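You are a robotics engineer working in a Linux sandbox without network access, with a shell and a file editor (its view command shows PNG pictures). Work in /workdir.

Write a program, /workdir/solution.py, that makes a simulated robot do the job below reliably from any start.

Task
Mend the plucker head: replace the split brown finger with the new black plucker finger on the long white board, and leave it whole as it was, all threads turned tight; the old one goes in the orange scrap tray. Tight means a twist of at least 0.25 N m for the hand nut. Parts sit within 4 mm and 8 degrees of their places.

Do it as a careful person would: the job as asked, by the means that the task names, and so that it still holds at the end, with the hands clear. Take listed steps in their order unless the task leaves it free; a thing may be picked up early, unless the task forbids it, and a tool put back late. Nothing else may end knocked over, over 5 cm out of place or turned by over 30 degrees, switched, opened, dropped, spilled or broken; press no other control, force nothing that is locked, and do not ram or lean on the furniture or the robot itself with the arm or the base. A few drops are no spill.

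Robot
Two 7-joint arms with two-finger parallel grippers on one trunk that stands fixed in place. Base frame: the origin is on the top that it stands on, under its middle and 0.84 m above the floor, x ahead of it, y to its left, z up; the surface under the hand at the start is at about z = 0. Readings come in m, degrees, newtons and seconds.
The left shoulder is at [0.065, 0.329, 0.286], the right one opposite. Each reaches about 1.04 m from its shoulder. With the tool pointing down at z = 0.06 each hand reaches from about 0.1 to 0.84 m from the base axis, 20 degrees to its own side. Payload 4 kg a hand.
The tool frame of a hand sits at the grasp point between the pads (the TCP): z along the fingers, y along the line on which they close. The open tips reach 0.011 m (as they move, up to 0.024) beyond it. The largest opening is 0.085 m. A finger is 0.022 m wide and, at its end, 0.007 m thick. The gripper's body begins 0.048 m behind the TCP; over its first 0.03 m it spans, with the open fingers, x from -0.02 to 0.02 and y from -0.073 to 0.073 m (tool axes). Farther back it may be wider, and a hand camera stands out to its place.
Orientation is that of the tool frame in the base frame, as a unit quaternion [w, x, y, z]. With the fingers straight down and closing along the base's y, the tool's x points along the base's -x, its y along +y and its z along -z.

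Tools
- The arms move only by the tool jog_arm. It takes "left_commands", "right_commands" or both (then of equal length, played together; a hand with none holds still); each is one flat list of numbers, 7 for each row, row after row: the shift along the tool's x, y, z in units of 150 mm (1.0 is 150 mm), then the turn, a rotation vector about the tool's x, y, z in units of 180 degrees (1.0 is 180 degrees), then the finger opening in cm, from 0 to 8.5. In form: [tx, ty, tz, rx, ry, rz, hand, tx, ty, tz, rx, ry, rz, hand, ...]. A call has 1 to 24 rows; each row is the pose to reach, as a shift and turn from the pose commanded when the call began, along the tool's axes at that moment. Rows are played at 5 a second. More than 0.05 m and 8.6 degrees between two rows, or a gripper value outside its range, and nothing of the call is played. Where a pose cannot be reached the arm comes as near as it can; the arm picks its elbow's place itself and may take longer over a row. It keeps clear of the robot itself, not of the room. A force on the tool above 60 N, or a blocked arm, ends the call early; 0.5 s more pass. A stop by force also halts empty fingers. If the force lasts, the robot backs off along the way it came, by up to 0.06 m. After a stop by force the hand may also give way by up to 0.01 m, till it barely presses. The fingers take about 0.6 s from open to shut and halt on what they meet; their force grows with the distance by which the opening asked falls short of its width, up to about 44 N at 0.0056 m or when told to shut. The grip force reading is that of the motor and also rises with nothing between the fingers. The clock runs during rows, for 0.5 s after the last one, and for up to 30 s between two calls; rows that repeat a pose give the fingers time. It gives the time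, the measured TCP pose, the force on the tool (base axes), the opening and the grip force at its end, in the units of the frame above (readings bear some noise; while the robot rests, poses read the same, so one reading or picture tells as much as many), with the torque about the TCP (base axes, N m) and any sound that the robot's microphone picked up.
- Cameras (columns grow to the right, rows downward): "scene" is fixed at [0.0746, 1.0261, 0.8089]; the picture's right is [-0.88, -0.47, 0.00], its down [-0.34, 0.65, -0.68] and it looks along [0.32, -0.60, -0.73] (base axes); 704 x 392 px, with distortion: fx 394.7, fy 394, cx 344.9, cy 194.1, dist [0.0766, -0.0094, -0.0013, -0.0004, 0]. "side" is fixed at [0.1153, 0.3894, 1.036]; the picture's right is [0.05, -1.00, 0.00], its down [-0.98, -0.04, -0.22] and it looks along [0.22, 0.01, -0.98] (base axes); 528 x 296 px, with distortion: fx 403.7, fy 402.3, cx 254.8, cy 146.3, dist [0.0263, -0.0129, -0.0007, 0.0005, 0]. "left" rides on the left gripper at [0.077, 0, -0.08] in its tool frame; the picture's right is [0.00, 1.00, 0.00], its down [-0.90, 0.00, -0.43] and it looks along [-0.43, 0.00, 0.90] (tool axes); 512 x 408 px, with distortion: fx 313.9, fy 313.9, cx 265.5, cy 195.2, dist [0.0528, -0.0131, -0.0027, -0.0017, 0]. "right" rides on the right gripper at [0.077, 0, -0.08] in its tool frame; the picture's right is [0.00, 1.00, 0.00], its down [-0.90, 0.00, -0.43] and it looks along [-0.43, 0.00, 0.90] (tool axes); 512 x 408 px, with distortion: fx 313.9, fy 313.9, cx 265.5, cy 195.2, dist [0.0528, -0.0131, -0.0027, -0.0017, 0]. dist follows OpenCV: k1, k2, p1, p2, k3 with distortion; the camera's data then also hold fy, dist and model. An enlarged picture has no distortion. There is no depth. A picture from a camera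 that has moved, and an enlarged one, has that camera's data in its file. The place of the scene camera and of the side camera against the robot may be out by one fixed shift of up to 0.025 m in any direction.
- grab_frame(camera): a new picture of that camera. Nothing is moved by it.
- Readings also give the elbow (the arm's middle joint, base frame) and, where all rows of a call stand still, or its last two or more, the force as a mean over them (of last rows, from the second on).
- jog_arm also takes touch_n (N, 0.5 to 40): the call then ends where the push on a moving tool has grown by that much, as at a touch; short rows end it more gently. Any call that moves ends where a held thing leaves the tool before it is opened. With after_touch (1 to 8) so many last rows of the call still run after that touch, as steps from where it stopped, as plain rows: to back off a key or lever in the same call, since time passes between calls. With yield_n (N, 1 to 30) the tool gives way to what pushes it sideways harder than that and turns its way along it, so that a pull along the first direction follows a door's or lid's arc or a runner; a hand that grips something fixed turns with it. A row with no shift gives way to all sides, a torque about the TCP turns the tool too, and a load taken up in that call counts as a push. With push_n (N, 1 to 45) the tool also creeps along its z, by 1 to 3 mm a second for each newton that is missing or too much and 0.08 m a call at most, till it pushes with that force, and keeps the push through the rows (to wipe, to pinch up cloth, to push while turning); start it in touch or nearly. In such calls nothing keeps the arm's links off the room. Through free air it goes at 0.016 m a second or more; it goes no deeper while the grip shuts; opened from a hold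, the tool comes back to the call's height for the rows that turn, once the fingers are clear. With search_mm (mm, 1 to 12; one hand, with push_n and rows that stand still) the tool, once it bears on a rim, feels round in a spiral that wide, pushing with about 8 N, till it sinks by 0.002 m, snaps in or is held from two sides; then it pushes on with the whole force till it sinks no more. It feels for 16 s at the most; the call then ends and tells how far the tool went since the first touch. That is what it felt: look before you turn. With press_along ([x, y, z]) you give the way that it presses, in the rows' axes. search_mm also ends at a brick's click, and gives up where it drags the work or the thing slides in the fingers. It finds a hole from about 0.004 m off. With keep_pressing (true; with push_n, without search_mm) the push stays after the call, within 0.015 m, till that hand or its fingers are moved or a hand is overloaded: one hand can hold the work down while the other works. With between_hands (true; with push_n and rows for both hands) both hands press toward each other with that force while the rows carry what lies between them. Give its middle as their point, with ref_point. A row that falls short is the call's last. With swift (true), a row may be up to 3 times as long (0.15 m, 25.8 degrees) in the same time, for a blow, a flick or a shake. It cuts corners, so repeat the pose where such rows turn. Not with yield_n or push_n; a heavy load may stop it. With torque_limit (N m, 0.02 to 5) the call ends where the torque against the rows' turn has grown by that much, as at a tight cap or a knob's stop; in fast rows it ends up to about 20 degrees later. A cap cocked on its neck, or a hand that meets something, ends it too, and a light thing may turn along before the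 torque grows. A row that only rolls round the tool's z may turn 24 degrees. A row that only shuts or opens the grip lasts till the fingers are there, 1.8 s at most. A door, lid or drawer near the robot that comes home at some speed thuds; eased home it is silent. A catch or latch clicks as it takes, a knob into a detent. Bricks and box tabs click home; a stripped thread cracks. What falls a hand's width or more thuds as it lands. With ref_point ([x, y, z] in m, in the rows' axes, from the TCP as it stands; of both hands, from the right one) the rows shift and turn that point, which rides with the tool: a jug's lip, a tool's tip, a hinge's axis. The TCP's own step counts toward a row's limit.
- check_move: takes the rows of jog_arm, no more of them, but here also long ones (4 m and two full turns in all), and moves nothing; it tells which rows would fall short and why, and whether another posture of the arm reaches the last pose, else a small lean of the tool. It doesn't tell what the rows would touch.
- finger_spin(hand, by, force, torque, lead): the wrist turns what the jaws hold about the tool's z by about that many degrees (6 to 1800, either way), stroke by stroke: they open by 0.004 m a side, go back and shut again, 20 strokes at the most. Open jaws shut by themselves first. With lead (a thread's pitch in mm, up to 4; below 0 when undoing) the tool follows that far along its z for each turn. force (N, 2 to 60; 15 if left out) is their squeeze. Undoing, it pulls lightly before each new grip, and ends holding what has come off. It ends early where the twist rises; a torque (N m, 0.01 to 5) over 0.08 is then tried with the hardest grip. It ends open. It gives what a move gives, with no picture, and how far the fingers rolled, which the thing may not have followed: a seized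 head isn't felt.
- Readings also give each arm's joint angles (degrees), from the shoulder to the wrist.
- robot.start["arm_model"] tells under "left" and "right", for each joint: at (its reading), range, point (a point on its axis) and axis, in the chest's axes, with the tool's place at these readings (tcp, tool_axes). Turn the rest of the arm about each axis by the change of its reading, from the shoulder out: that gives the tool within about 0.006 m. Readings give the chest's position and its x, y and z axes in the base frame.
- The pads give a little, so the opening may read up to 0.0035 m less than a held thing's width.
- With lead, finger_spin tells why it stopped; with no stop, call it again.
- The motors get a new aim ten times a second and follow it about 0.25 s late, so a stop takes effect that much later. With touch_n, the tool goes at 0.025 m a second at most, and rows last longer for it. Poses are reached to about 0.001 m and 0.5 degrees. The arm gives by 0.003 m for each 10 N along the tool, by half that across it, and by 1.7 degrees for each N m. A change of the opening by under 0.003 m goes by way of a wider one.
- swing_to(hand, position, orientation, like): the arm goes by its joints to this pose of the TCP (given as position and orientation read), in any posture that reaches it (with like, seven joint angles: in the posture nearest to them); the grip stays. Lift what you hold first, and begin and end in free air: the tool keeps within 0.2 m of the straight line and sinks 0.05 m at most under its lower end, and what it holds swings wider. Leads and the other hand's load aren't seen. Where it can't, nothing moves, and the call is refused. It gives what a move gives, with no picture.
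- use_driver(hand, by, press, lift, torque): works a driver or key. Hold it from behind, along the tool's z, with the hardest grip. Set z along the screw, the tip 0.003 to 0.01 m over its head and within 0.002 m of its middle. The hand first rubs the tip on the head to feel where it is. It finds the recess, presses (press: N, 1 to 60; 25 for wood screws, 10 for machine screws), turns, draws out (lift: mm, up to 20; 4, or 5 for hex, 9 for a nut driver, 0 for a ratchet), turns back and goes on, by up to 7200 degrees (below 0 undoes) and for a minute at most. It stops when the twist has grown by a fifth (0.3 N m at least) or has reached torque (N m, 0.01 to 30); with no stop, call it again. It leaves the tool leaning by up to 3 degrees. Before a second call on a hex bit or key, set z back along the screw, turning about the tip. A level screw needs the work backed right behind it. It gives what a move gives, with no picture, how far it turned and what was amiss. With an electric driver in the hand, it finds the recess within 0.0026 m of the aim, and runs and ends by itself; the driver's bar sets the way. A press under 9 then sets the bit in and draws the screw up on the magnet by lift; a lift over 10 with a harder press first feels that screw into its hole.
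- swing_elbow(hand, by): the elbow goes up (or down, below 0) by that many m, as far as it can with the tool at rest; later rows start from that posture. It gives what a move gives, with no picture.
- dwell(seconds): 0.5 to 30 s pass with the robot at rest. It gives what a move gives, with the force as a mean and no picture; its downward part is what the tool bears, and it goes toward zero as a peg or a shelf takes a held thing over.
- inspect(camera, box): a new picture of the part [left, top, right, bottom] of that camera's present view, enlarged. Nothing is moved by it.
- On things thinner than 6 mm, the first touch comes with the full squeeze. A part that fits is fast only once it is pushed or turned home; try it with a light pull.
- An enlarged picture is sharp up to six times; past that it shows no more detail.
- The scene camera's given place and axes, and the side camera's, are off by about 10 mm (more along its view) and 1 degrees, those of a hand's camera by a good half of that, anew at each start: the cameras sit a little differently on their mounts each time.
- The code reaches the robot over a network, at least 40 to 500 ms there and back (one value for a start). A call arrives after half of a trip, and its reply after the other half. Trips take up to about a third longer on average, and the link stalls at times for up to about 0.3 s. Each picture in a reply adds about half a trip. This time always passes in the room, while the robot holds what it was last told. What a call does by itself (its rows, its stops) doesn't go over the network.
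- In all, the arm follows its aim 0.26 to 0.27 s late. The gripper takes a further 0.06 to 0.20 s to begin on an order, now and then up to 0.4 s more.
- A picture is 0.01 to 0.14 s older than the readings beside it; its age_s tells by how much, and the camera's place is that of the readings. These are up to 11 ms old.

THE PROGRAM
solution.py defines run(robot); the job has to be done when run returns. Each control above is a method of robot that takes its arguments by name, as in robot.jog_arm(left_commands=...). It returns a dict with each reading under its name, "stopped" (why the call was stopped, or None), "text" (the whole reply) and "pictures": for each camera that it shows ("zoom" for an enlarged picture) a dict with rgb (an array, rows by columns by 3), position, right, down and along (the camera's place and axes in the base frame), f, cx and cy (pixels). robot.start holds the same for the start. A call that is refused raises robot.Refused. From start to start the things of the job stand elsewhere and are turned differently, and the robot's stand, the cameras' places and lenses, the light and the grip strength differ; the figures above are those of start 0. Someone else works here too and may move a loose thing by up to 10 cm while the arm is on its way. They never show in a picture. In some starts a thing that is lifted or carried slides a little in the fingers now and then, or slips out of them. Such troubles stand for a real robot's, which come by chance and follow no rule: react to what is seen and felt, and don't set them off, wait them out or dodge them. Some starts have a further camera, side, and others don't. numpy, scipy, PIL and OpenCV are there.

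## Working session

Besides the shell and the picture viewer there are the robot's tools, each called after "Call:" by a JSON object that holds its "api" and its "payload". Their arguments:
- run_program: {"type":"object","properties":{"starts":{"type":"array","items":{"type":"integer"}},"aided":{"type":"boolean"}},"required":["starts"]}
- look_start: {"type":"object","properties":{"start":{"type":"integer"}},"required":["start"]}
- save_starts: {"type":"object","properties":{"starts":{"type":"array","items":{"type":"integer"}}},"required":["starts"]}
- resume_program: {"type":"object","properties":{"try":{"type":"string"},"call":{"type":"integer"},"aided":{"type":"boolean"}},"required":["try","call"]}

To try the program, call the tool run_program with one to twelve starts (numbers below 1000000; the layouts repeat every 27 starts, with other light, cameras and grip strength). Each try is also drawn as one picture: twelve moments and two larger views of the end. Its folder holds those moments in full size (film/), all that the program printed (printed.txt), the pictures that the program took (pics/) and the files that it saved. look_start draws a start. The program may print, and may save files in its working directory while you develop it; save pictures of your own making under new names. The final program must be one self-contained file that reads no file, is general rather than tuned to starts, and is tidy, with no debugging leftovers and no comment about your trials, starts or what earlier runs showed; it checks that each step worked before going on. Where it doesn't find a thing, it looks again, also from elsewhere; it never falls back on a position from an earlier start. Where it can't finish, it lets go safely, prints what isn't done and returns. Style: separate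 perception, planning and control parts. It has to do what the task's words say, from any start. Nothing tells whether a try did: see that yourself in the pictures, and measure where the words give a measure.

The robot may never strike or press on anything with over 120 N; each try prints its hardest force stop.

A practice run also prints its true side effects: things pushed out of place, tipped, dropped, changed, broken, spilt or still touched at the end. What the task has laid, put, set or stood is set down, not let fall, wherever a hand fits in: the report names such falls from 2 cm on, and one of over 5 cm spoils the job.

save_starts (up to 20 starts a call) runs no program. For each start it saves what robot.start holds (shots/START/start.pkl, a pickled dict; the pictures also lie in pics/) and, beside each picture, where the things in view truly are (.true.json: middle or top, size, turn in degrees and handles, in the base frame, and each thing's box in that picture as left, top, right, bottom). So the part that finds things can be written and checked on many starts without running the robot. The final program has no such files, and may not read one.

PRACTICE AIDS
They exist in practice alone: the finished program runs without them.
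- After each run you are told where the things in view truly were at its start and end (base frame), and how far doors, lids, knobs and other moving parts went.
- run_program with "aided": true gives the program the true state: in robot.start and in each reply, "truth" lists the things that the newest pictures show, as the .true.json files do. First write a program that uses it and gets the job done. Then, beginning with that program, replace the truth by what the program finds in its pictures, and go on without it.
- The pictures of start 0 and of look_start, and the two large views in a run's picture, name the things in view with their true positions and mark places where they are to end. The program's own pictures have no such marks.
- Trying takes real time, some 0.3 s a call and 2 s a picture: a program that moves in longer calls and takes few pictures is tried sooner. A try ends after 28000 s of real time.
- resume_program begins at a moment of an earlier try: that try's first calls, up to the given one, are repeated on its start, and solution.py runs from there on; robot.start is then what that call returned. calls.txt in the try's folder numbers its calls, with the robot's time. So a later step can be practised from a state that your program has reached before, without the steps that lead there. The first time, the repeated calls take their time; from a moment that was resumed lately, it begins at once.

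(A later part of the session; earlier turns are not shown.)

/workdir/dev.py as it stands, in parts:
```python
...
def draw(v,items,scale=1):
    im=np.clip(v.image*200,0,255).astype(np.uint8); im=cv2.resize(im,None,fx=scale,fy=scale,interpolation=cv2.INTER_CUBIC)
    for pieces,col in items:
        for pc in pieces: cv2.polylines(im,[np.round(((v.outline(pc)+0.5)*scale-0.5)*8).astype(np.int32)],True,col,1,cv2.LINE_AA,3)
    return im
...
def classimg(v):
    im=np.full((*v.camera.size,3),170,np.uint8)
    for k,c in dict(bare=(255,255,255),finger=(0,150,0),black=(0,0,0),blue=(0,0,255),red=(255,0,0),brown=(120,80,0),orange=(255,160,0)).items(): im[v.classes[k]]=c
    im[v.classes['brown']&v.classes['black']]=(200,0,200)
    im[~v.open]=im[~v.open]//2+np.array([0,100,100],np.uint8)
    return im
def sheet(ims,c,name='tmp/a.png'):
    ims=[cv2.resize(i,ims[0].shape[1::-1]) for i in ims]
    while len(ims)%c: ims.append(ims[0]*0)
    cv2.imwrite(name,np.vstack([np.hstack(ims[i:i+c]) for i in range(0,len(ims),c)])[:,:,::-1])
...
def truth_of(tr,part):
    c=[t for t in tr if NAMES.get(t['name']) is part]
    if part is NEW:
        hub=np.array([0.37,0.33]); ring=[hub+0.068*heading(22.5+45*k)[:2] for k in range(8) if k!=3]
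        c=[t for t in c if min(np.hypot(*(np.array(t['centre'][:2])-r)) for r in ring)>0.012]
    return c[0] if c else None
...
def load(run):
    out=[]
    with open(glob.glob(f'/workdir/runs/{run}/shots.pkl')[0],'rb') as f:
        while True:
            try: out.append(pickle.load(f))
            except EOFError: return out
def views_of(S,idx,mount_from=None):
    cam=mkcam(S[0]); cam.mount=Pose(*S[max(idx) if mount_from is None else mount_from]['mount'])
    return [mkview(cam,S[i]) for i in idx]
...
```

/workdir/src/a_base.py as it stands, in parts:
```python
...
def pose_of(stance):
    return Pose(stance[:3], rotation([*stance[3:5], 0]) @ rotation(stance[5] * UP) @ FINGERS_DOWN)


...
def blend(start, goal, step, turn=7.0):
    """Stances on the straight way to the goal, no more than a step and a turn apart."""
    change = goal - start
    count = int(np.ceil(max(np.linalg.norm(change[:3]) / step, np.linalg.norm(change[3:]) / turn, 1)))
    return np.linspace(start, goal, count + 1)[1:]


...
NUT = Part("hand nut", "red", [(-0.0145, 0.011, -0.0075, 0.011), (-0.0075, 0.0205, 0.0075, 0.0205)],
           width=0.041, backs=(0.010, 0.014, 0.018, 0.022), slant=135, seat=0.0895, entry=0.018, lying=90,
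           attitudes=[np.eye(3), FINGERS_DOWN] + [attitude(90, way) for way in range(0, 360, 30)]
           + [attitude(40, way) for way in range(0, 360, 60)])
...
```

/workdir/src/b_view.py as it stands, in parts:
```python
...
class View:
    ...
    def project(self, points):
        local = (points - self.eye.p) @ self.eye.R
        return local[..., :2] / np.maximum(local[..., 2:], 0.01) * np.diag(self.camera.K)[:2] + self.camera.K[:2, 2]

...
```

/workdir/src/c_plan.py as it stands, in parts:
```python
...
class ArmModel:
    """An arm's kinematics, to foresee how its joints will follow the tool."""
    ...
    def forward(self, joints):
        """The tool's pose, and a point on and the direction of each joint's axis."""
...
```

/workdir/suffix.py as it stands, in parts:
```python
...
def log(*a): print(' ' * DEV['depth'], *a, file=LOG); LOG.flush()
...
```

```bash
cd /workdir; grep -l check_move runs/*/calls.txt | head; grep -rh -i "check_move\|fall short\|would" runs/0{0,1}*/printed.txt 2>/dev/null | cut -c1-400 | head -20; for s in 34 41 46 52; do echo == $s; grep -A9 -m1 "> set_down" runs/017_start$s/log.txt | cut -c1-150 | tail -8; done
```

```text
runs/009_start1/calls.txt
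runs/009_start5/calls.txt
{'stopped': None, 'text': 'left hand would fall short: row 2 (row 2: joint 4 at its end (1 is at the shoulder); short by 0.052 m and 0.0 degrees; no clear posture reaches the last pose from here; it does with the tool turned by [-14.0, 6.0, 0.0] degrees about the base axes)', 'left hand would fall short': 'row 2 (row 2: joint 4 at its end (1 is at the shoulder); short by 0.052 m and 0.0 degrees; n
{'stopped': None, 'text': 'left hand would fall short: row 2 (row 2: joint 4 at its end (1 is at the shoulder); short by 0.052 m and 0.0 degrees; no clear posture reaches the last pose from here; it does with the tool turned by [-14.0, 6.0, 0.0] degrees about the base axes)', 'left hand would fall short': 'row 2 (row 2: joint 4 at its end (1 is at the shoulder); short by 0.052 m and 0.0 degrees; n
== 34
    #50 jog_arm 24  t 299.4 [322.  239.5 167.9   0.   -0.4  74.6] w 0.0412 F [-0.3, -0.5, 0.0] J [ 85  22  85 130 -28  51 -57] 
    #51 jog_arm 16  t 303.6 [289.4 178.8 169.8  -0.4  -0.1 -37.2] w 0.0412 F [-0.1, -0.5, -0.7] J [ 79   9  52 130 -10  45  18] 
    #52 jog_arm 3  t 305.1 [290.  181.7  80.5  -0.4  -0.1 -37.3] w 0.0412 F [0.4, -0.1, 0.7] J [ 63  24  40 137 -34  28  42] 
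    #53 LOOK 13
    = check_grip hand nut <[ 0.4  0.1 11.1] t179.7>23 s-165> v13 -> <[ 0.4  0.1 10.9] t179.7>23 s-165> (0.1s)
      TRUE [([0.29, 0.182, 0.065], 1, 64.0)] was <[290.3 181.4  69.4] t0.2>84 s128> now <[290.3 181.3  69.6] t0.2>84 s128>
    #54 jog_arm 1  t 306.9 [289.2 180.9  80.6  -0.4  -0.1 -37.3] w 0.0412 F [-0.5, 0.4, -1.1] J [ 63  24  40 137 -34  28  42] 
   #55 jog_arm 17 {'touch_n': 3} t 310.1 [289.5 180.9  40.6  -0.3  -0.  -37.3] w 0.0412 F [0.1, 0.2, 0.6] J [ 53  30  27 139 -45  19  52] stopped in r
== 41
    #51 jog_arm 24  t 309.4 [321.  239.1 169.3  -0.4   0.1  74.5] w 0.0409 F [-0.8, -0.1, -1.0] J [ 85  21  85 130 -28  52 -57] 
    #52 jog_arm 16  t 313.4 [290.8 181.3 167.6  -0.2   0.1 -37.1] w 0.0409 F [0.1, 0.2, -0.8] J [ 79  10  53 130 -11  45  19] 
    #53 jog_arm 3  t 314.6 [291.9 180.2  79.8  -0.3   0.1 -37.6] w 0.0409 F [0.5, -0.2, -0.2] J [ 63  24  40 137 -34  28  42] 
    #54 LOOK 13
    = check_grip hand nut <[ 0.1  0.5 10.7] t179.6>68 s-165> v13 -> <[ 0.1  0.7 10.4] t179.6>68 s-165> (0.2s)
      TRUE [([0.291, 0.181, 0.065], 0, -117.0)] was <[291.6 179.7  69.1] t0.0>-59 s127> now <[291.6 179.5  69.4] t0.0>-59 s127>
    #55 jog_arm 1  t 316.1 [291.1 180.7  79.9  -0.2   0.1 -37.6] w 0.0409 F [0.0, -0.4, 0.3] J [ 63  24  40 137 -34  28  42] 
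   #56 jog_arm 17 {'touch_n': 3} t 319.2 [289.  179.8  39.4  -0.2   0.1 -37.6] w 0.0409 F [0.0, 0.1, 1.8] J [ 53  30  27 139 -45  19  52] stopped in r
== 46
    #45 jog_arm 24  t 282.8 [321.6 240.9 167.7  -0.4  -0.2  74. ] w 0.0411 F [0.0, -0.8, -1.3] J [ 83  19  82 130 -26  50 -59] 
    #46 jog_arm 16  t 286.7 [289.  180.5 167.9  -0.1   0.3 -37.1] w 0.0411 F [-0.5, -0.7, -0.6] J [ 77   9  51 130 -10  45  18] 
    #47 jog_arm 3  t 287.9 [289.7 181.1  80.6  -0.1   0.3 -37.6] w 0.0411 F [-0.1, -0.3, -0.6] J [ 62  24  39 137 -33  28  41] 
    #48 LOOK 13
    = check_grip hand nut <[ 1.1  0.1 10.4] t179.7>86 s-165> v13 -> <[ 1.2  0.1 10.2] t179.7>86 s-165> (0.1s)
      TRUE [([0.289, 0.181, 0.065], 1, 62.0)] was <[290.4 180.3  70.2] t0.2>-55 s127> now <[290.6 180.2  70.4] t0.2>-55 s127>
   #49 jog_arm 17 {'touch_n': 3} t 291.5 [289.6 180.2  40.   -0.1   0.3 -37.6] w 0.0411 F [-0.1, -0.4, 0.9] J [ 52  30  26 139 -44  19  51] stopped in
   > release
== 52
    > get_ready 
     #46 jog_arm 3  t 281.5 [309.3 329.  219.4  -0.2   0.  242. ] w 0.04 F [-0.4, 0.1, -0.7] J [  63   55  126  127  -42   92 -166] 
     #47 swing_to   t 295.3 [313.7 159.1 263.2 -12.1 -18.5 -33.5] w 0.04 F [0.1, 0.6, -0.1] J [ 34 -12   0 130   0  40   0] 
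    #48 jog_arm 6  t 297.4 [289.4 179.5  77.9  -0.   -0.1 -37.1] w 0.0397 F [-0.8, 0.1, 0.3] J [ 33  21   0 136   0  23   4] 
    #49 LOOK 13
    = check_grip hand nut <[ 1.2  0.4 10.5] t180.0>-93 s-165> v13 -> <[-1.   0.5  7.7] t180.0>-98 s-165> (0.1s)
      TRUE [([0.287, 0.181, 0.066], 1, 71.0)] was <[290.1 178.5  67.4] t0.1>161 s128> now <[288.3 179.7  70.2] t0.1>161 s128>
    #50 jog_arm 1  t 298.9 [291.3 179.9  78.1   0.2   0.2 -37.6] w 0.0397 F [0.2, 1.0, -0.8] J [ 32  22   0 136   0  23   5] 
```

```bash
cd /workdir; grep -n -E "^ > move_part|SETBACK|grasping" runs/017_start53/log.txt | cut -c1-60,150-260 | uniq | head -70
```

```text
41: > move_part hand nut aside
42:  = grasping  hand nut [<[290.  180.   28.8] t0.0>0 s158>30.1 113.8   0.   -0.   -7.4] (1.0s)
75:     SETBACK swing_to was refused: it found no way there;
76:    SETBACK swing_to was refused: it found no way there; 
77:   SETBACK swing_to was refused: it found no way there; n
78:  SETBACK swing_to was refused: it found no way there; no
89:     SETBACK swing_to was refused: it found no way there;
90:    SETBACK swing_to was refused: it found no way there; 
91:   SETBACK swing_to was refused: it found no way there; n
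135: > move_part finger plate aside
136:  = grasping  finger plate [<[330.  570.   34.3] t0.0>0 69.9 330.2  86.8   0.   -0.   -7.5] (0.2s)
202: > move_part split finger in its place
203:  = grasping  split finger [<[340.7 769.5  28.8] t98.0>- 180 -> [307.1 355.8  84.3   0.   -0.    7.7] (0.2s)
285: > move_part new finger in its place
286:  = grasping  new finger [<[307.6 355.7  64.3] t0.0>0 s1
353: > move_part hand nut aside
354:  = grasping  hand nut [<[290.  180.   28.8] t0.0>0 s158 565.   52.   36.2  10.4 -98.9] (1.5s)
371:    SETBACK there is no way to set the hand nut down
372:   SETBACK there is no way to set the hand nut down
373:  SETBACK there is no way to set the hand nut down
438: > move_part finger plate in its place
439:  = grasping  finger plate [<[370.3 330.2  69.3] t0.0>0 
506: > move_part hand nut in its place
507:  = grasping  hand nut [<[370.2 330.5 103.8] t0.0>0 s157
508:  = grasping  hand nut [<[250.  110.   28.8] t0.0>0 s157 168.5  42.5  48.1 -26.7  61. ] (0.4s)
583: > move_part hand nut in its place
584:  = grasping  hand nut [<[370.3 330.4 103.8] t0.0>0 s157
585:  = grasping  hand nut [<[270.  200.   28.8] t0.0>0 s1570.1s)
586:  = grasping  hand nut [<[270.  200.   34.8] t90.0>-120 80 -> [236.7 100.6  36.8  30.9 -45.5  34.2] (0.5s)
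598:   SETBACK the arm fell short
599:  SETBACK the arm fell short
639: > move_part hand nut in its place
640:  = grasping  hand nut [<[370.4 330.1 103.8] t0.0>0 s157
641:  = grasping  hand nut [<[270.  200.   28.8] t0.0>0 s1570.1s)
642:  = grasping  hand nut [<[270.  200.   34.8] t90.0>-120 80 -> None (1.0s)
644:   = grasping  finger plate [<[330.  550.   34.3] t0.0>0370.4 330.1  86.3   0.   -0.   -8. ] (0.3s)
718: > move_part finger plate in its place
719:  = grasping  finger plate [<[370.2 330.3  69.3] t0.0>0 
789: > move_part hand nut in its place
790:  = grasping  hand nut [<[370.5 330.3 103.8] t0.0>0 s157
791:  = grasping  hand nut [<[270.  200.   28.8] t0.0>0 s1570.1s)
792:  = grasping  hand nut [<[270.  200.   34.8] t90.0>-120 80 -> [236.7 106.1  38.   13.3 -43.   17.2] (0.7s)
806:   SETBACK the arm fell short
807:  SETBACK the arm fell short
847: > move_part hand nut in its place
848:  = grasping  hand nut [<[370.4 330.  103.8] t0.0>0 s157
849:  = grasping  hand nut [<[270.  200.   28.8] t0.0>0 s1570.1s)
850:  = grasping  hand nut [<[270.  200.   34.8] t90.0>-120 80 -> [240.3  98.2  36.9  36.6 -34.   47.1] (0.8s)
923: > move_part hand nut in its place
924:  = grasping  hand nut [<[370.4 330.3 103.8] t0.0>0 s157
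925:  = grasping  hand nut [<[290.  180.   28.8] t0.0>0 s157 102.7  46.1 -40.    0.   90. ] (3.4s)
946:    SETBACK there is no way to set the hand nut down
947:   SETBACK there is no way to set the hand nut down
948:  SETBACK there is no way to set the hand nut down
1013: > move_part hand nut in its place
1014:  = grasping  hand nut [<[370.1 330.4 103.8] t0.0>0 s15
1015:  = grasping  hand nut [<[250.  110.   28.8] t0.0>0 s15 [285.3 171.7  43.   47.7 -27.3  60.2] (0.4s)
1093: > move_part hand nut in its place
1094:  = grasping  hand nut [<[370.1 330.3 103.8] t0.0>0 s15
```

```bash
cd /workdir; sed -n '76,100p' runs/017_start53/log.txt | cut -c1-170; grep -n -A1 -E "find_part hand nut|nut_way_up" runs/017_start53/log.txt | grep -v "^--" | grep -v -E "jog_arm|> " | cut -c1-220 | head -50
```

```text
    SETBACK swing_to was refused: it found no way there; nothing moved
   SETBACK swing_to was refused: it found no way there; nothing moved
  SETBACK swing_to was refused: it found no way there; nothing moved
 > recover
  > lift 0.0080
   #50 jog_arm 3 {'touch_n': 10} t 291.4 [309.7 330.2 227.5   0.1  -0.1 242.1] w 0.0399 F [1.5, 0.2, -0.8] J [  63   55  127  126  -41   93 -166] 
   #51 LOOK 13
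   = check_grip hand nut <[ 1.2 -0.2 11.2] t179.7>-30 s-165> v13 -> <[ 1.5 -0.3 10.6] t179.7>-30 s-165> (0.1s)
     TRUE [([0.309, 0.33, 0.213], 1, -11.0)] was <[309.4 329.1 216.3] t0.3>-106 s47> now <[309.2 328.8 216.9] t0.3>-106 s47>
  > set_down [<[290.  180.   28.8] t0.0>0 s158>, <[250.  170.   28.8] t0.0>0 s158>, <[290.  140.   28.8] t0.0>0 s158> ..13]
   > bring [<[290.  180.   28.8] t0.0>0 s158>, <[250.  170.   28.8] t0.0>0 s158>, <[290.  140.   28.8] t0.0>0 s158> ..13]
    > get_ready 
     #52 swing_to   t 291.4 [309.7 330.2 227.5   0.1  -0.1 242.1] w 0.0399 F [1.5, 0.2, -0.8] J [  63   55  127  126  -41   93 -166] 
     SETBACK swing_to was refused: it found no way there; nothing moved
    SETBACK swing_to was refused: it found no way there; nothing moved
   SETBACK swing_to was refused: it found no way there; nothing moved
  #53 jog_arm 24 {'touch_n': 3} t 301.5 [310.8 330.5 133.4   0.1   0.1 242.1] w 0.0399 F [-1.2, 0.8, -0.7] J [  58   62  114  137  -54   85 -159] 
  #54 jog_arm 24 {'touch_n': 3} t 303.3 [309.5 329.7 116.2   0.1  -0.1 242.1] w 0.0399 F [-0.4, -0.2, 0.1] J [  57   64  112  139  -57   84 -157] stopped in row 6 (left h
  > release
   #55 jog_arm 1  t 304.6 [309.5 329.7 116.2   0.1   0.1 242.1] w 0.051 F [-0.5, -0.2, -0.4] J [  57   64  112  139  -57   84 -157] 
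   #56 jog_arm 2  t 305.8 [308.  330.8 151.6   0.1  -0.1 242.1] w 0.051 F [-0.1, -0.4, -0.1] J [  59   60  118  136  -51   86 -160] 
  > get_ready
   #57 jog_arm 2  t 306.9 [310.5 330.2 219.8   0.2  -0.  242.1] w 0.051 F [0.1, -0.1, -0.3] J [  63   56  126  127  -42   93 -165] 
   #58 swing_to   t 316.1 [366.1 328.8 263.2  -0.1 -21.9   0.2] w 0.051 F [-1.0, -0.3, 0.0] J [  0 -12   0 130   0  40   0] 
 > take_stock
126-     TRUE [([0.309, 0.33, 0.099], 12, -10.0)] match [np.float64(0.95)]
198-     TRUE [([0.26, 0.57, 0.039], 90, -3.0)] match [np.float64(0.75)]
267-     TRUE [([0.26, 0.57, 0.039], 90, -3.0)] match [np.float64(0.85)]
351-    TRUE [([0.26, 0.57, 0.039], 90, -3.0)] match [np.float64(0.83)]
429-     TRUE [([0.294, 0.176, 0.034], 90, -30.0)] match [np.float64(0.82)]
504-    TRUE [([0.294, 0.176, 0.034], 90, -30.0)] match [np.float64(0.82)]
573-     TRUE [([0.252, 0.111, 0.025], 180, 112.0)] match [np.float64(0.73)]
581-    TRUE [([0.252, 0.111, 0.025], 180, 112.0)] match [np.float64(0.74)]
637-    TRUE [([0.252, 0.111, 0.025], 180, 112.0)] match [np.float64(0.73)]
787-    TRUE [([0.252, 0.111, 0.025], 180, 112.0)] match [np.float64(0.74)]
845-    TRUE [([0.252, 0.111, 0.025], 180, 112.0)] match [np.float64(0.73)]
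913-     TRUE [([0.355, 0.09, 0.034], 90, 0.0)] match [np.float64(0.77)]
921-    TRUE [([0.355, 0.09, 0.034], 90, 0.0)] match [np.float64(0.77)]
1003-     TRUE [([0.293, 0.184, 0.034], 90, 150.0)] match [np.float64(0.83)]
1011-    TRUE [([0.293, 0.184, 0.034], 90, 150.0)] match [np.float64(0.81)]
1083-     TRUE [([0.248, 0.108, 0.025], 0, 179.0)] match [np.float64(0.95)]
1091-    TRUE [([0.248, 0.108, 0.025], 0, 179.0)] match [np.float64(0.95)]
1157-     TRUE [([0.37, 0.33, 0.1], 0, 154.0)] match [np.float64(0.94)]
```

```bash
cd /workdir; cat > tmp/jm.py <<'E'
exec(open('dev.py').read())
import re
def moves(pattern='017*'):
    out=[]
    for f in sorted(glob.glob(f'runs/{pattern}/log.txt')):
        prev=None
        for line in open(f):
            m=re.search(r'#(\d+) (\w+) (\S*) (\{.*?\})? ?t ([\d.]+) \[(.*?)\] w (\S+) F \[.*?\] J \[(.*?)\](.*)',line)
            if not m: continue
            st=np.array(m[6].split(),float); st[:3]/=1000; J=np.array(m[8].split(),float)
            if m[1]=='1': continue
            if prev is not None and m[2]=='jog_arm': out.append((f.split('/')[1],int(m[1]),prev[0],prev[1],st,J))
            prev=(st,J)
    return out
start=pickle.load(open('shots/0/start.pkl','rb')); M=ArmModel(start,'left')
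def predict(s0,J0,s1):
    joints=J0
    for stance in blend(s0,s1,0.015,5):
        goal=pose_of(stance)
        for _ in range(2):
            tool,points,axes=M.forward(joints)
            slopes=np.hstack([np.cross(axes,tool.p-points),axes])
            error=np.r_[goal.p-tool.p,cv2.Rodrigues(goal.R@tool.R.T)[0].ravel()]
            joints=joints+np.degrees(slopes@np.linalg.solve(slopes.T@slopes+1e-4*np.eye(6),error))
    return joints
if __name__=='__main__':
    np.set_printoptions(precision=0)
    print(M.range)
    D=[m for m in moves() if np.abs(m[5]-m[3]).max()>15]
    E=[(np.abs(predict(m[2],m[3],m[4])-m[5]).max(),m) for m in D]
    print(len(E),np.percentile([e for e,_ in E],[50,80,90,95,99,100]))
    for e,m in sorted(E,key=lambda x:-x[0])[:22]: print(m[0][4:],m[1],round(e),m[3],m[5],predict(m[2],m[3],m[4]))
E
python3 tmp/jm.py
```

```text
[[-175.  175.]
 [-126.  126.]
 [-175.  175.]
 [   2.  145.]
 [-175.  175.]
 [-117.  117.]
 [-175.  175.]]
1147 [ 1.  2.  3.  6. 31. 84.]
start27 57 84 [  7. -15.  47. 131.   0.  38.  28.] [-17.  26.  72. 107. -52.  64.  88.] [ 67. -21. 125. 107.   2.  43.  41.]
start44 142 84 [  7. -13.  50. 132.  -3.  35.  33.] [ 65. -25. 120. 107.  10.  41.  34.] [-19.  27.  71. 107. -55.  64.  91.]
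start46 186 82 [  6. -15.  47. 130.  -1.  39.  30.] [ 64. -22. 120. 106.   5.  44.  38.] [-18.  24.  70. 107. -51.  63.  87.]
start46 141 81 [  6. -15.  47. 130.  -1.  39.  30.] [ 64. -22. 121. 106.   5.  44.  38.] [-17.  25.  72. 106. -51.  65.  88.]
start53 475 65 [ -49.  -53. -124.  135.    6.   19. -108.] [ -76.  -47. -163.  136.   66.   33. -175.] [ -52.  -58. -128.  135.    4.   15. -110.]
start53 470 42 [-28. -53. -79. 128. -14.  47. -63.] [ -49.  -54. -124.  135.    6.   20. -108.] [ -42.  -65. -109.  135.  -34.   26.  -66.]
start49 36 42 [-31. -26.  33. 135.  -2.  49.  44.] [  7. -49.   6. 141.   6.  64.  -6.] [-31. -47.   5. 141. -10.  66.  36.]
start49 108 42 [-31. -25.  33. 135.  -4.  49.  46.] [  6. -49.   6. 142.   6.  64.  -4.] [-32. -47.   5. 141. -10.  66.  38.]
start53 469 40 [  2.  -4. -31. 126.  -6.  50.  20.] [-28. -53. -79. 128. -14.  47. -63.] [ -29.  -32. -100.  128.   19.   47. -103.]
start49 84 38 [-29. -27.  34. 135.  -2.  49.  44.] [  5. -49.   6. 142.   5.  63.  -3.] [-30. -46.   5. 142. -10.  65.  35.]
start49 60 36 [-27. -26.  35. 134.  -2.  50.  43.] [  4. -49.   5. 141.   5.  64.  -2.] [-29. -47.   5. 141.  -9.  65.  34.]
start52 12 35 [-19.  24.  68. 106. -51.  63.  87.] [ 55.  12.  45. 116.   4.  60.  68.] [ 77.  23.  80. 116. -12.  62.  88.]
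start27 100 27 [-81. -44. -32. 131. -30.  83.  61.] [-37. -63. -43. 129. -50.  81.  27.] [-58. -78. -27. 130. -53. 108.  47.]
start49 52 25 [ -7.  -1. -13. 122.   2.  35.  -6.] [ 10.  -6.  54. 134. -38.  23.  65.] [-15.  -4.  30. 134. -45.  26.  72.]
start53 299 21 [  3.   4. -17. 138.  -2.  30.  16.] [  92.   50.   26.  117.   24.   58. -149.] [  77.   47.    5.  116.   36.   66. -165.]
start53 502 21 [  8.   9. -31. 137.   7.  28.   5.] [ 106.   49.   27.  115.   21.   55. -146.] [  91.   47.    6.  115.   35.   62. -162.]
start27 152 21 [-79. -42. -32. 132. -29.  81.  60.] [-40. -66. -41. 129. -51.  85.  29.] [-56. -78. -28. 129. -53. 106.  45.]
start53 311 19 [  93.   48.   27.  117.   24.   59. -148.] [-10.  34. -32. 130. -28.  37. -47.] [  4.  30. -13. 130. -40.  43. -33.]
start53 609 18 [  90.   41.   22.  118.   29.   65. -151.] [  3.  23. -14. 129. -38.  48. -39.] [ 18.  22.   4. 129. -43.  53. -32.]
start53 592 18 [ 23.   4. -25. 138.   8.  31. -21.] [-14.   5. -33. 138.   1.  30.  14.] [  4.   4. -15. 138.  -3.  30.  18.]
start46 234 16 [ 21.   4. -26. 139.   7.  30. -19.] [-13.   4. -32. 138.   0.  30.  16.] [  2.   4. -16. 138.  -3.  30.  19.]
start44 75 16 [ 21.   6. -26. 141.  10.  26. -23.] [-16.   7. -36. 140.   6.  26.   9.] [ -1.   6. -20. 141.   0.  26.  15.]
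```

```bash
cd /workdir; grep -E "find_part hand nut|nut_way_up" runs/017_start53/log.txt | cut -c1-200 | sed -n '3,$p' | head -34; python3 - <<'E'
exec(open('dev.py').read())
import re
S=load('017_start53'); ims=[]
L=[l for l in open('runs/017_start53/log.txt') if 'nut_way_up' in l]
seen=set()
for l in L:
    idx=[int(x) for x in re.findall(r'v(\d+)',l)]
    t=truth_of(S[idx[0]]['truth'],NUT); key=tuple(t['centre'])
    if key in seen: continue
    seen.add(key)
    for v in views_of(S,idx):
        x,y=v.project(np.array(t['centre'])).astype(int); x=np.clip(x,60,450); y=np.clip(y,60,345)
        ims.append(cv2.resize(draw(v,[])[y-60:y+60,x-60:x+60],(240,240),interpolation=cv2.INTER_CUBIC)); ims.append(cv2.resize(classimg(v)[y-60:y+60,x-60:x+60],(240,240),interpolation=0))
sheet(ims,8)
E
```

```text
   = find_part hand nut [v31, v32] <[309.3 329.5 102.6] t0.0>0 s-106> -> [<[256.2 583.7  23. ] t90.0>-130 s-130>] (0.4s)
   = nut_way_up <[256.2 583.7  23. ] t90.0>-130 s-130> [v31, v32] -> <[256.2 583.7  23. ] t90.0>-130 s-130> (0.0s)
   = find_part hand nut [v42, v43] <[256.2 583.7  23. ] t90.0>-130 s-130> -> [<[260.3 572.5  39.4] t90.0>-94 s-94>] (0.2s)
   = nut_way_up <[260.3 572.5  39.4] t90.0>-94 s-94> [v42, v43] -> <[260.3 572.5  39.4] t90.0>-94 s-94> (0.0s)
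  = find_part hand nut [v57, v58] <[260.3 572.5  39.4] t90.0>-94 s-94> -> [<[260.1 573.2  41. ] t90.0>-94 s-94>] (0.1s)
  = nut_way_up <[260.1 573.2  41. ] t90.0>-94 s-94> [v57, v58] -> <[260.1 573.2  41. ] t90.0>-94 s-94> (0.0s)
   = find_part hand nut [v69, v70] <[289.6 179.6  35.1] t89.8>-120 s-31> -> [<[295.1 178.5  34.7] t90.0>-120 s-120>] (0.1s)
   = nut_way_up <[295.1 178.5  34.7] t90.0>-120 s-120> [v69, v70] -> <[295.1 178.5  34.7] t90.0>-120 s-120> (0.0s)
  = find_part hand nut [v82, v83] <[295.1 178.5  34.7] t90.0>-120 s-120> -> [<[295.3 178.6  34.5] t90.0>-119 s-119>] (0.1s)
  = nut_way_up <[295.3 178.6  34.5] t90.0>-119 s-119> [v82, v83] -> <[295.3 178.6  34.5] t90.0>-119 s-119> (0.0s)
   = find_part hand nut [v93, v94] <[249.5 109.4  27.4] t0.2>-41 s22> -> [<[251.5 110.6  23.2] t0.0>0 s2>] (0.8s)
   = nut_way_up <[251.5 110.6  23.2] t0.0>0 s2> [v93, v94] -> <[251.5 110.6  23.2] t180.0>0 s2> (0.0s)
  = find_part hand nut [v95, v96] <[251.5 110.6  23.2] t180.0>0 s2> -> [<[251.6 110.7  24.2] t180.0>4 s-176>] (0.1s)
  = nut_way_up <[251.6 110.7  24.2] t180.0>4 s-176> [v95, v96] -> <[251.6 110.7  24.2] t180.0>4 s-176> (0.0s)
  = find_part hand nut [v104, v105] <[251.6 110.7  24.2] t180.0>4 s-176> -> [<[251.4 110.4  23.2] t0.0>0 s1>] (0.9s)
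  = nut_way_up <[251.4 110.4  23.2] t0.0>0 s1> [v104, v105] -> <[251.4 110.4  23.2] t180.0>0 s1> (0.0s)
  = find_part hand nut [v128, v129] <[251.4 110.4  23.2] t180.0>0 s1> -> [<[251.6 110.7  22.4] t180.0>2 s-178>] (0.8s)
  = nut_way_up <[251.6 110.7  22.4] t180.0>2 s-178> [v128, v129] -> <[251.6 110.7  22.4] t180.0>2 s-178> (0.0s)
  = find_part hand nut [v137, v138] <[251.6 110.7  22.4] t180.0>2 s-178> -> [<[251.7 110.6  22.8] t0.0>0 s2>] (0.6s)
  = nut_way_up <[251.7 110.6  22.8] t0.0>0 s2> [v137, v138] -> <[251.7 110.6  22.8] t180.0>0 s2> (0.0s)
   = find_part hand nut [v148, v149] <[350.7  91.7  34.5] t90.1>90 s-180> -> [<[354.9  93.4  34.9] t90.0>90 s90>] (0.1s)
   = nut_way_up <[354.9  93.4  34.9] t90.0>90 s90> [v148, v149] -> <[354.9  93.4  34.9] t90.0>90 s90> (0.0s)
  = find_part hand nut [v150, v151] <[354.9  93.4  34.9] t90.0>90 s90> -> [<[355.1  93.7  35.3] t90.0>90 s90>] (0.1s)
  = nut_way_up <[355.1  93.7  35.3] t90.0>90 s90> [v150, v151] -> <[355.1  93.7  35.3] t90.0>90 s90> (0.0s)
   = find_part hand nut [v162, v163] <[290.1 180.   34.3] t89.9>-120 s-117> -> [<[290.7 181.7  33.5] t90.0>-119 s-119>] (0.1s)
   = nut_way_up <[290.7 181.7  33.5] t90.0>-119 s-119> [v162, v163] -> <[290.7 181.7  33.5] t90.0>-119 s-119> (0.0s)
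  = find_part hand nut [v164, v165] <[290.7 181.7  33.5] t90.0>-119 s-119> -> [<[291.  181.6  35. ] t90.0>-120 s-120>] (0.1s)
  = nut_way_up <[291.  181.6  35. ] t90.0>-120 s-120> [v164, v165] -> <[291.  181.6  35. ] t90.0>-120 s-120> (0.0s)
   = find_part hand nut [v175, v176] <[249.  110.3  29. ] t0.1>-73 s-128> -> [<[247.7 108.4  30.4] t0.0>0 s-73>] (0.1s)
   = nut_way_up <[247.7 108.4  30.4] t0.0>0 s-73> [v175, v176] -> <[247.7 108.4  30.4] t0.0>0 s-73> (0.0s)
  = find_part hand nut [v177, v178] <[247.7 108.4  30.4] t0.0>0 s-73> -> [<[247.6 108.2  28.8] t0.0>0 s-2>] (0.1s)
  = nut_way_up <[247.6 108.2  28.8] t0.0>0 s-2> [v177, v178] -> <[247.6 108.2  28.8] t0.0>0 s-2> (0.0s)
   = find_part hand nut [v186, v187] <[370.3 330.1 103.8] t0.0>0 s157> -> [<[370.  329.8 103.6] t0.0>0 s-0>] (0.1s)
   = nut_way_up <[370.  329.8 103.6] t0.0>0 s-0> [v186, v187] -> <[370.  329.8 103.6] t0.0>0 s-0> (0.0s)
```

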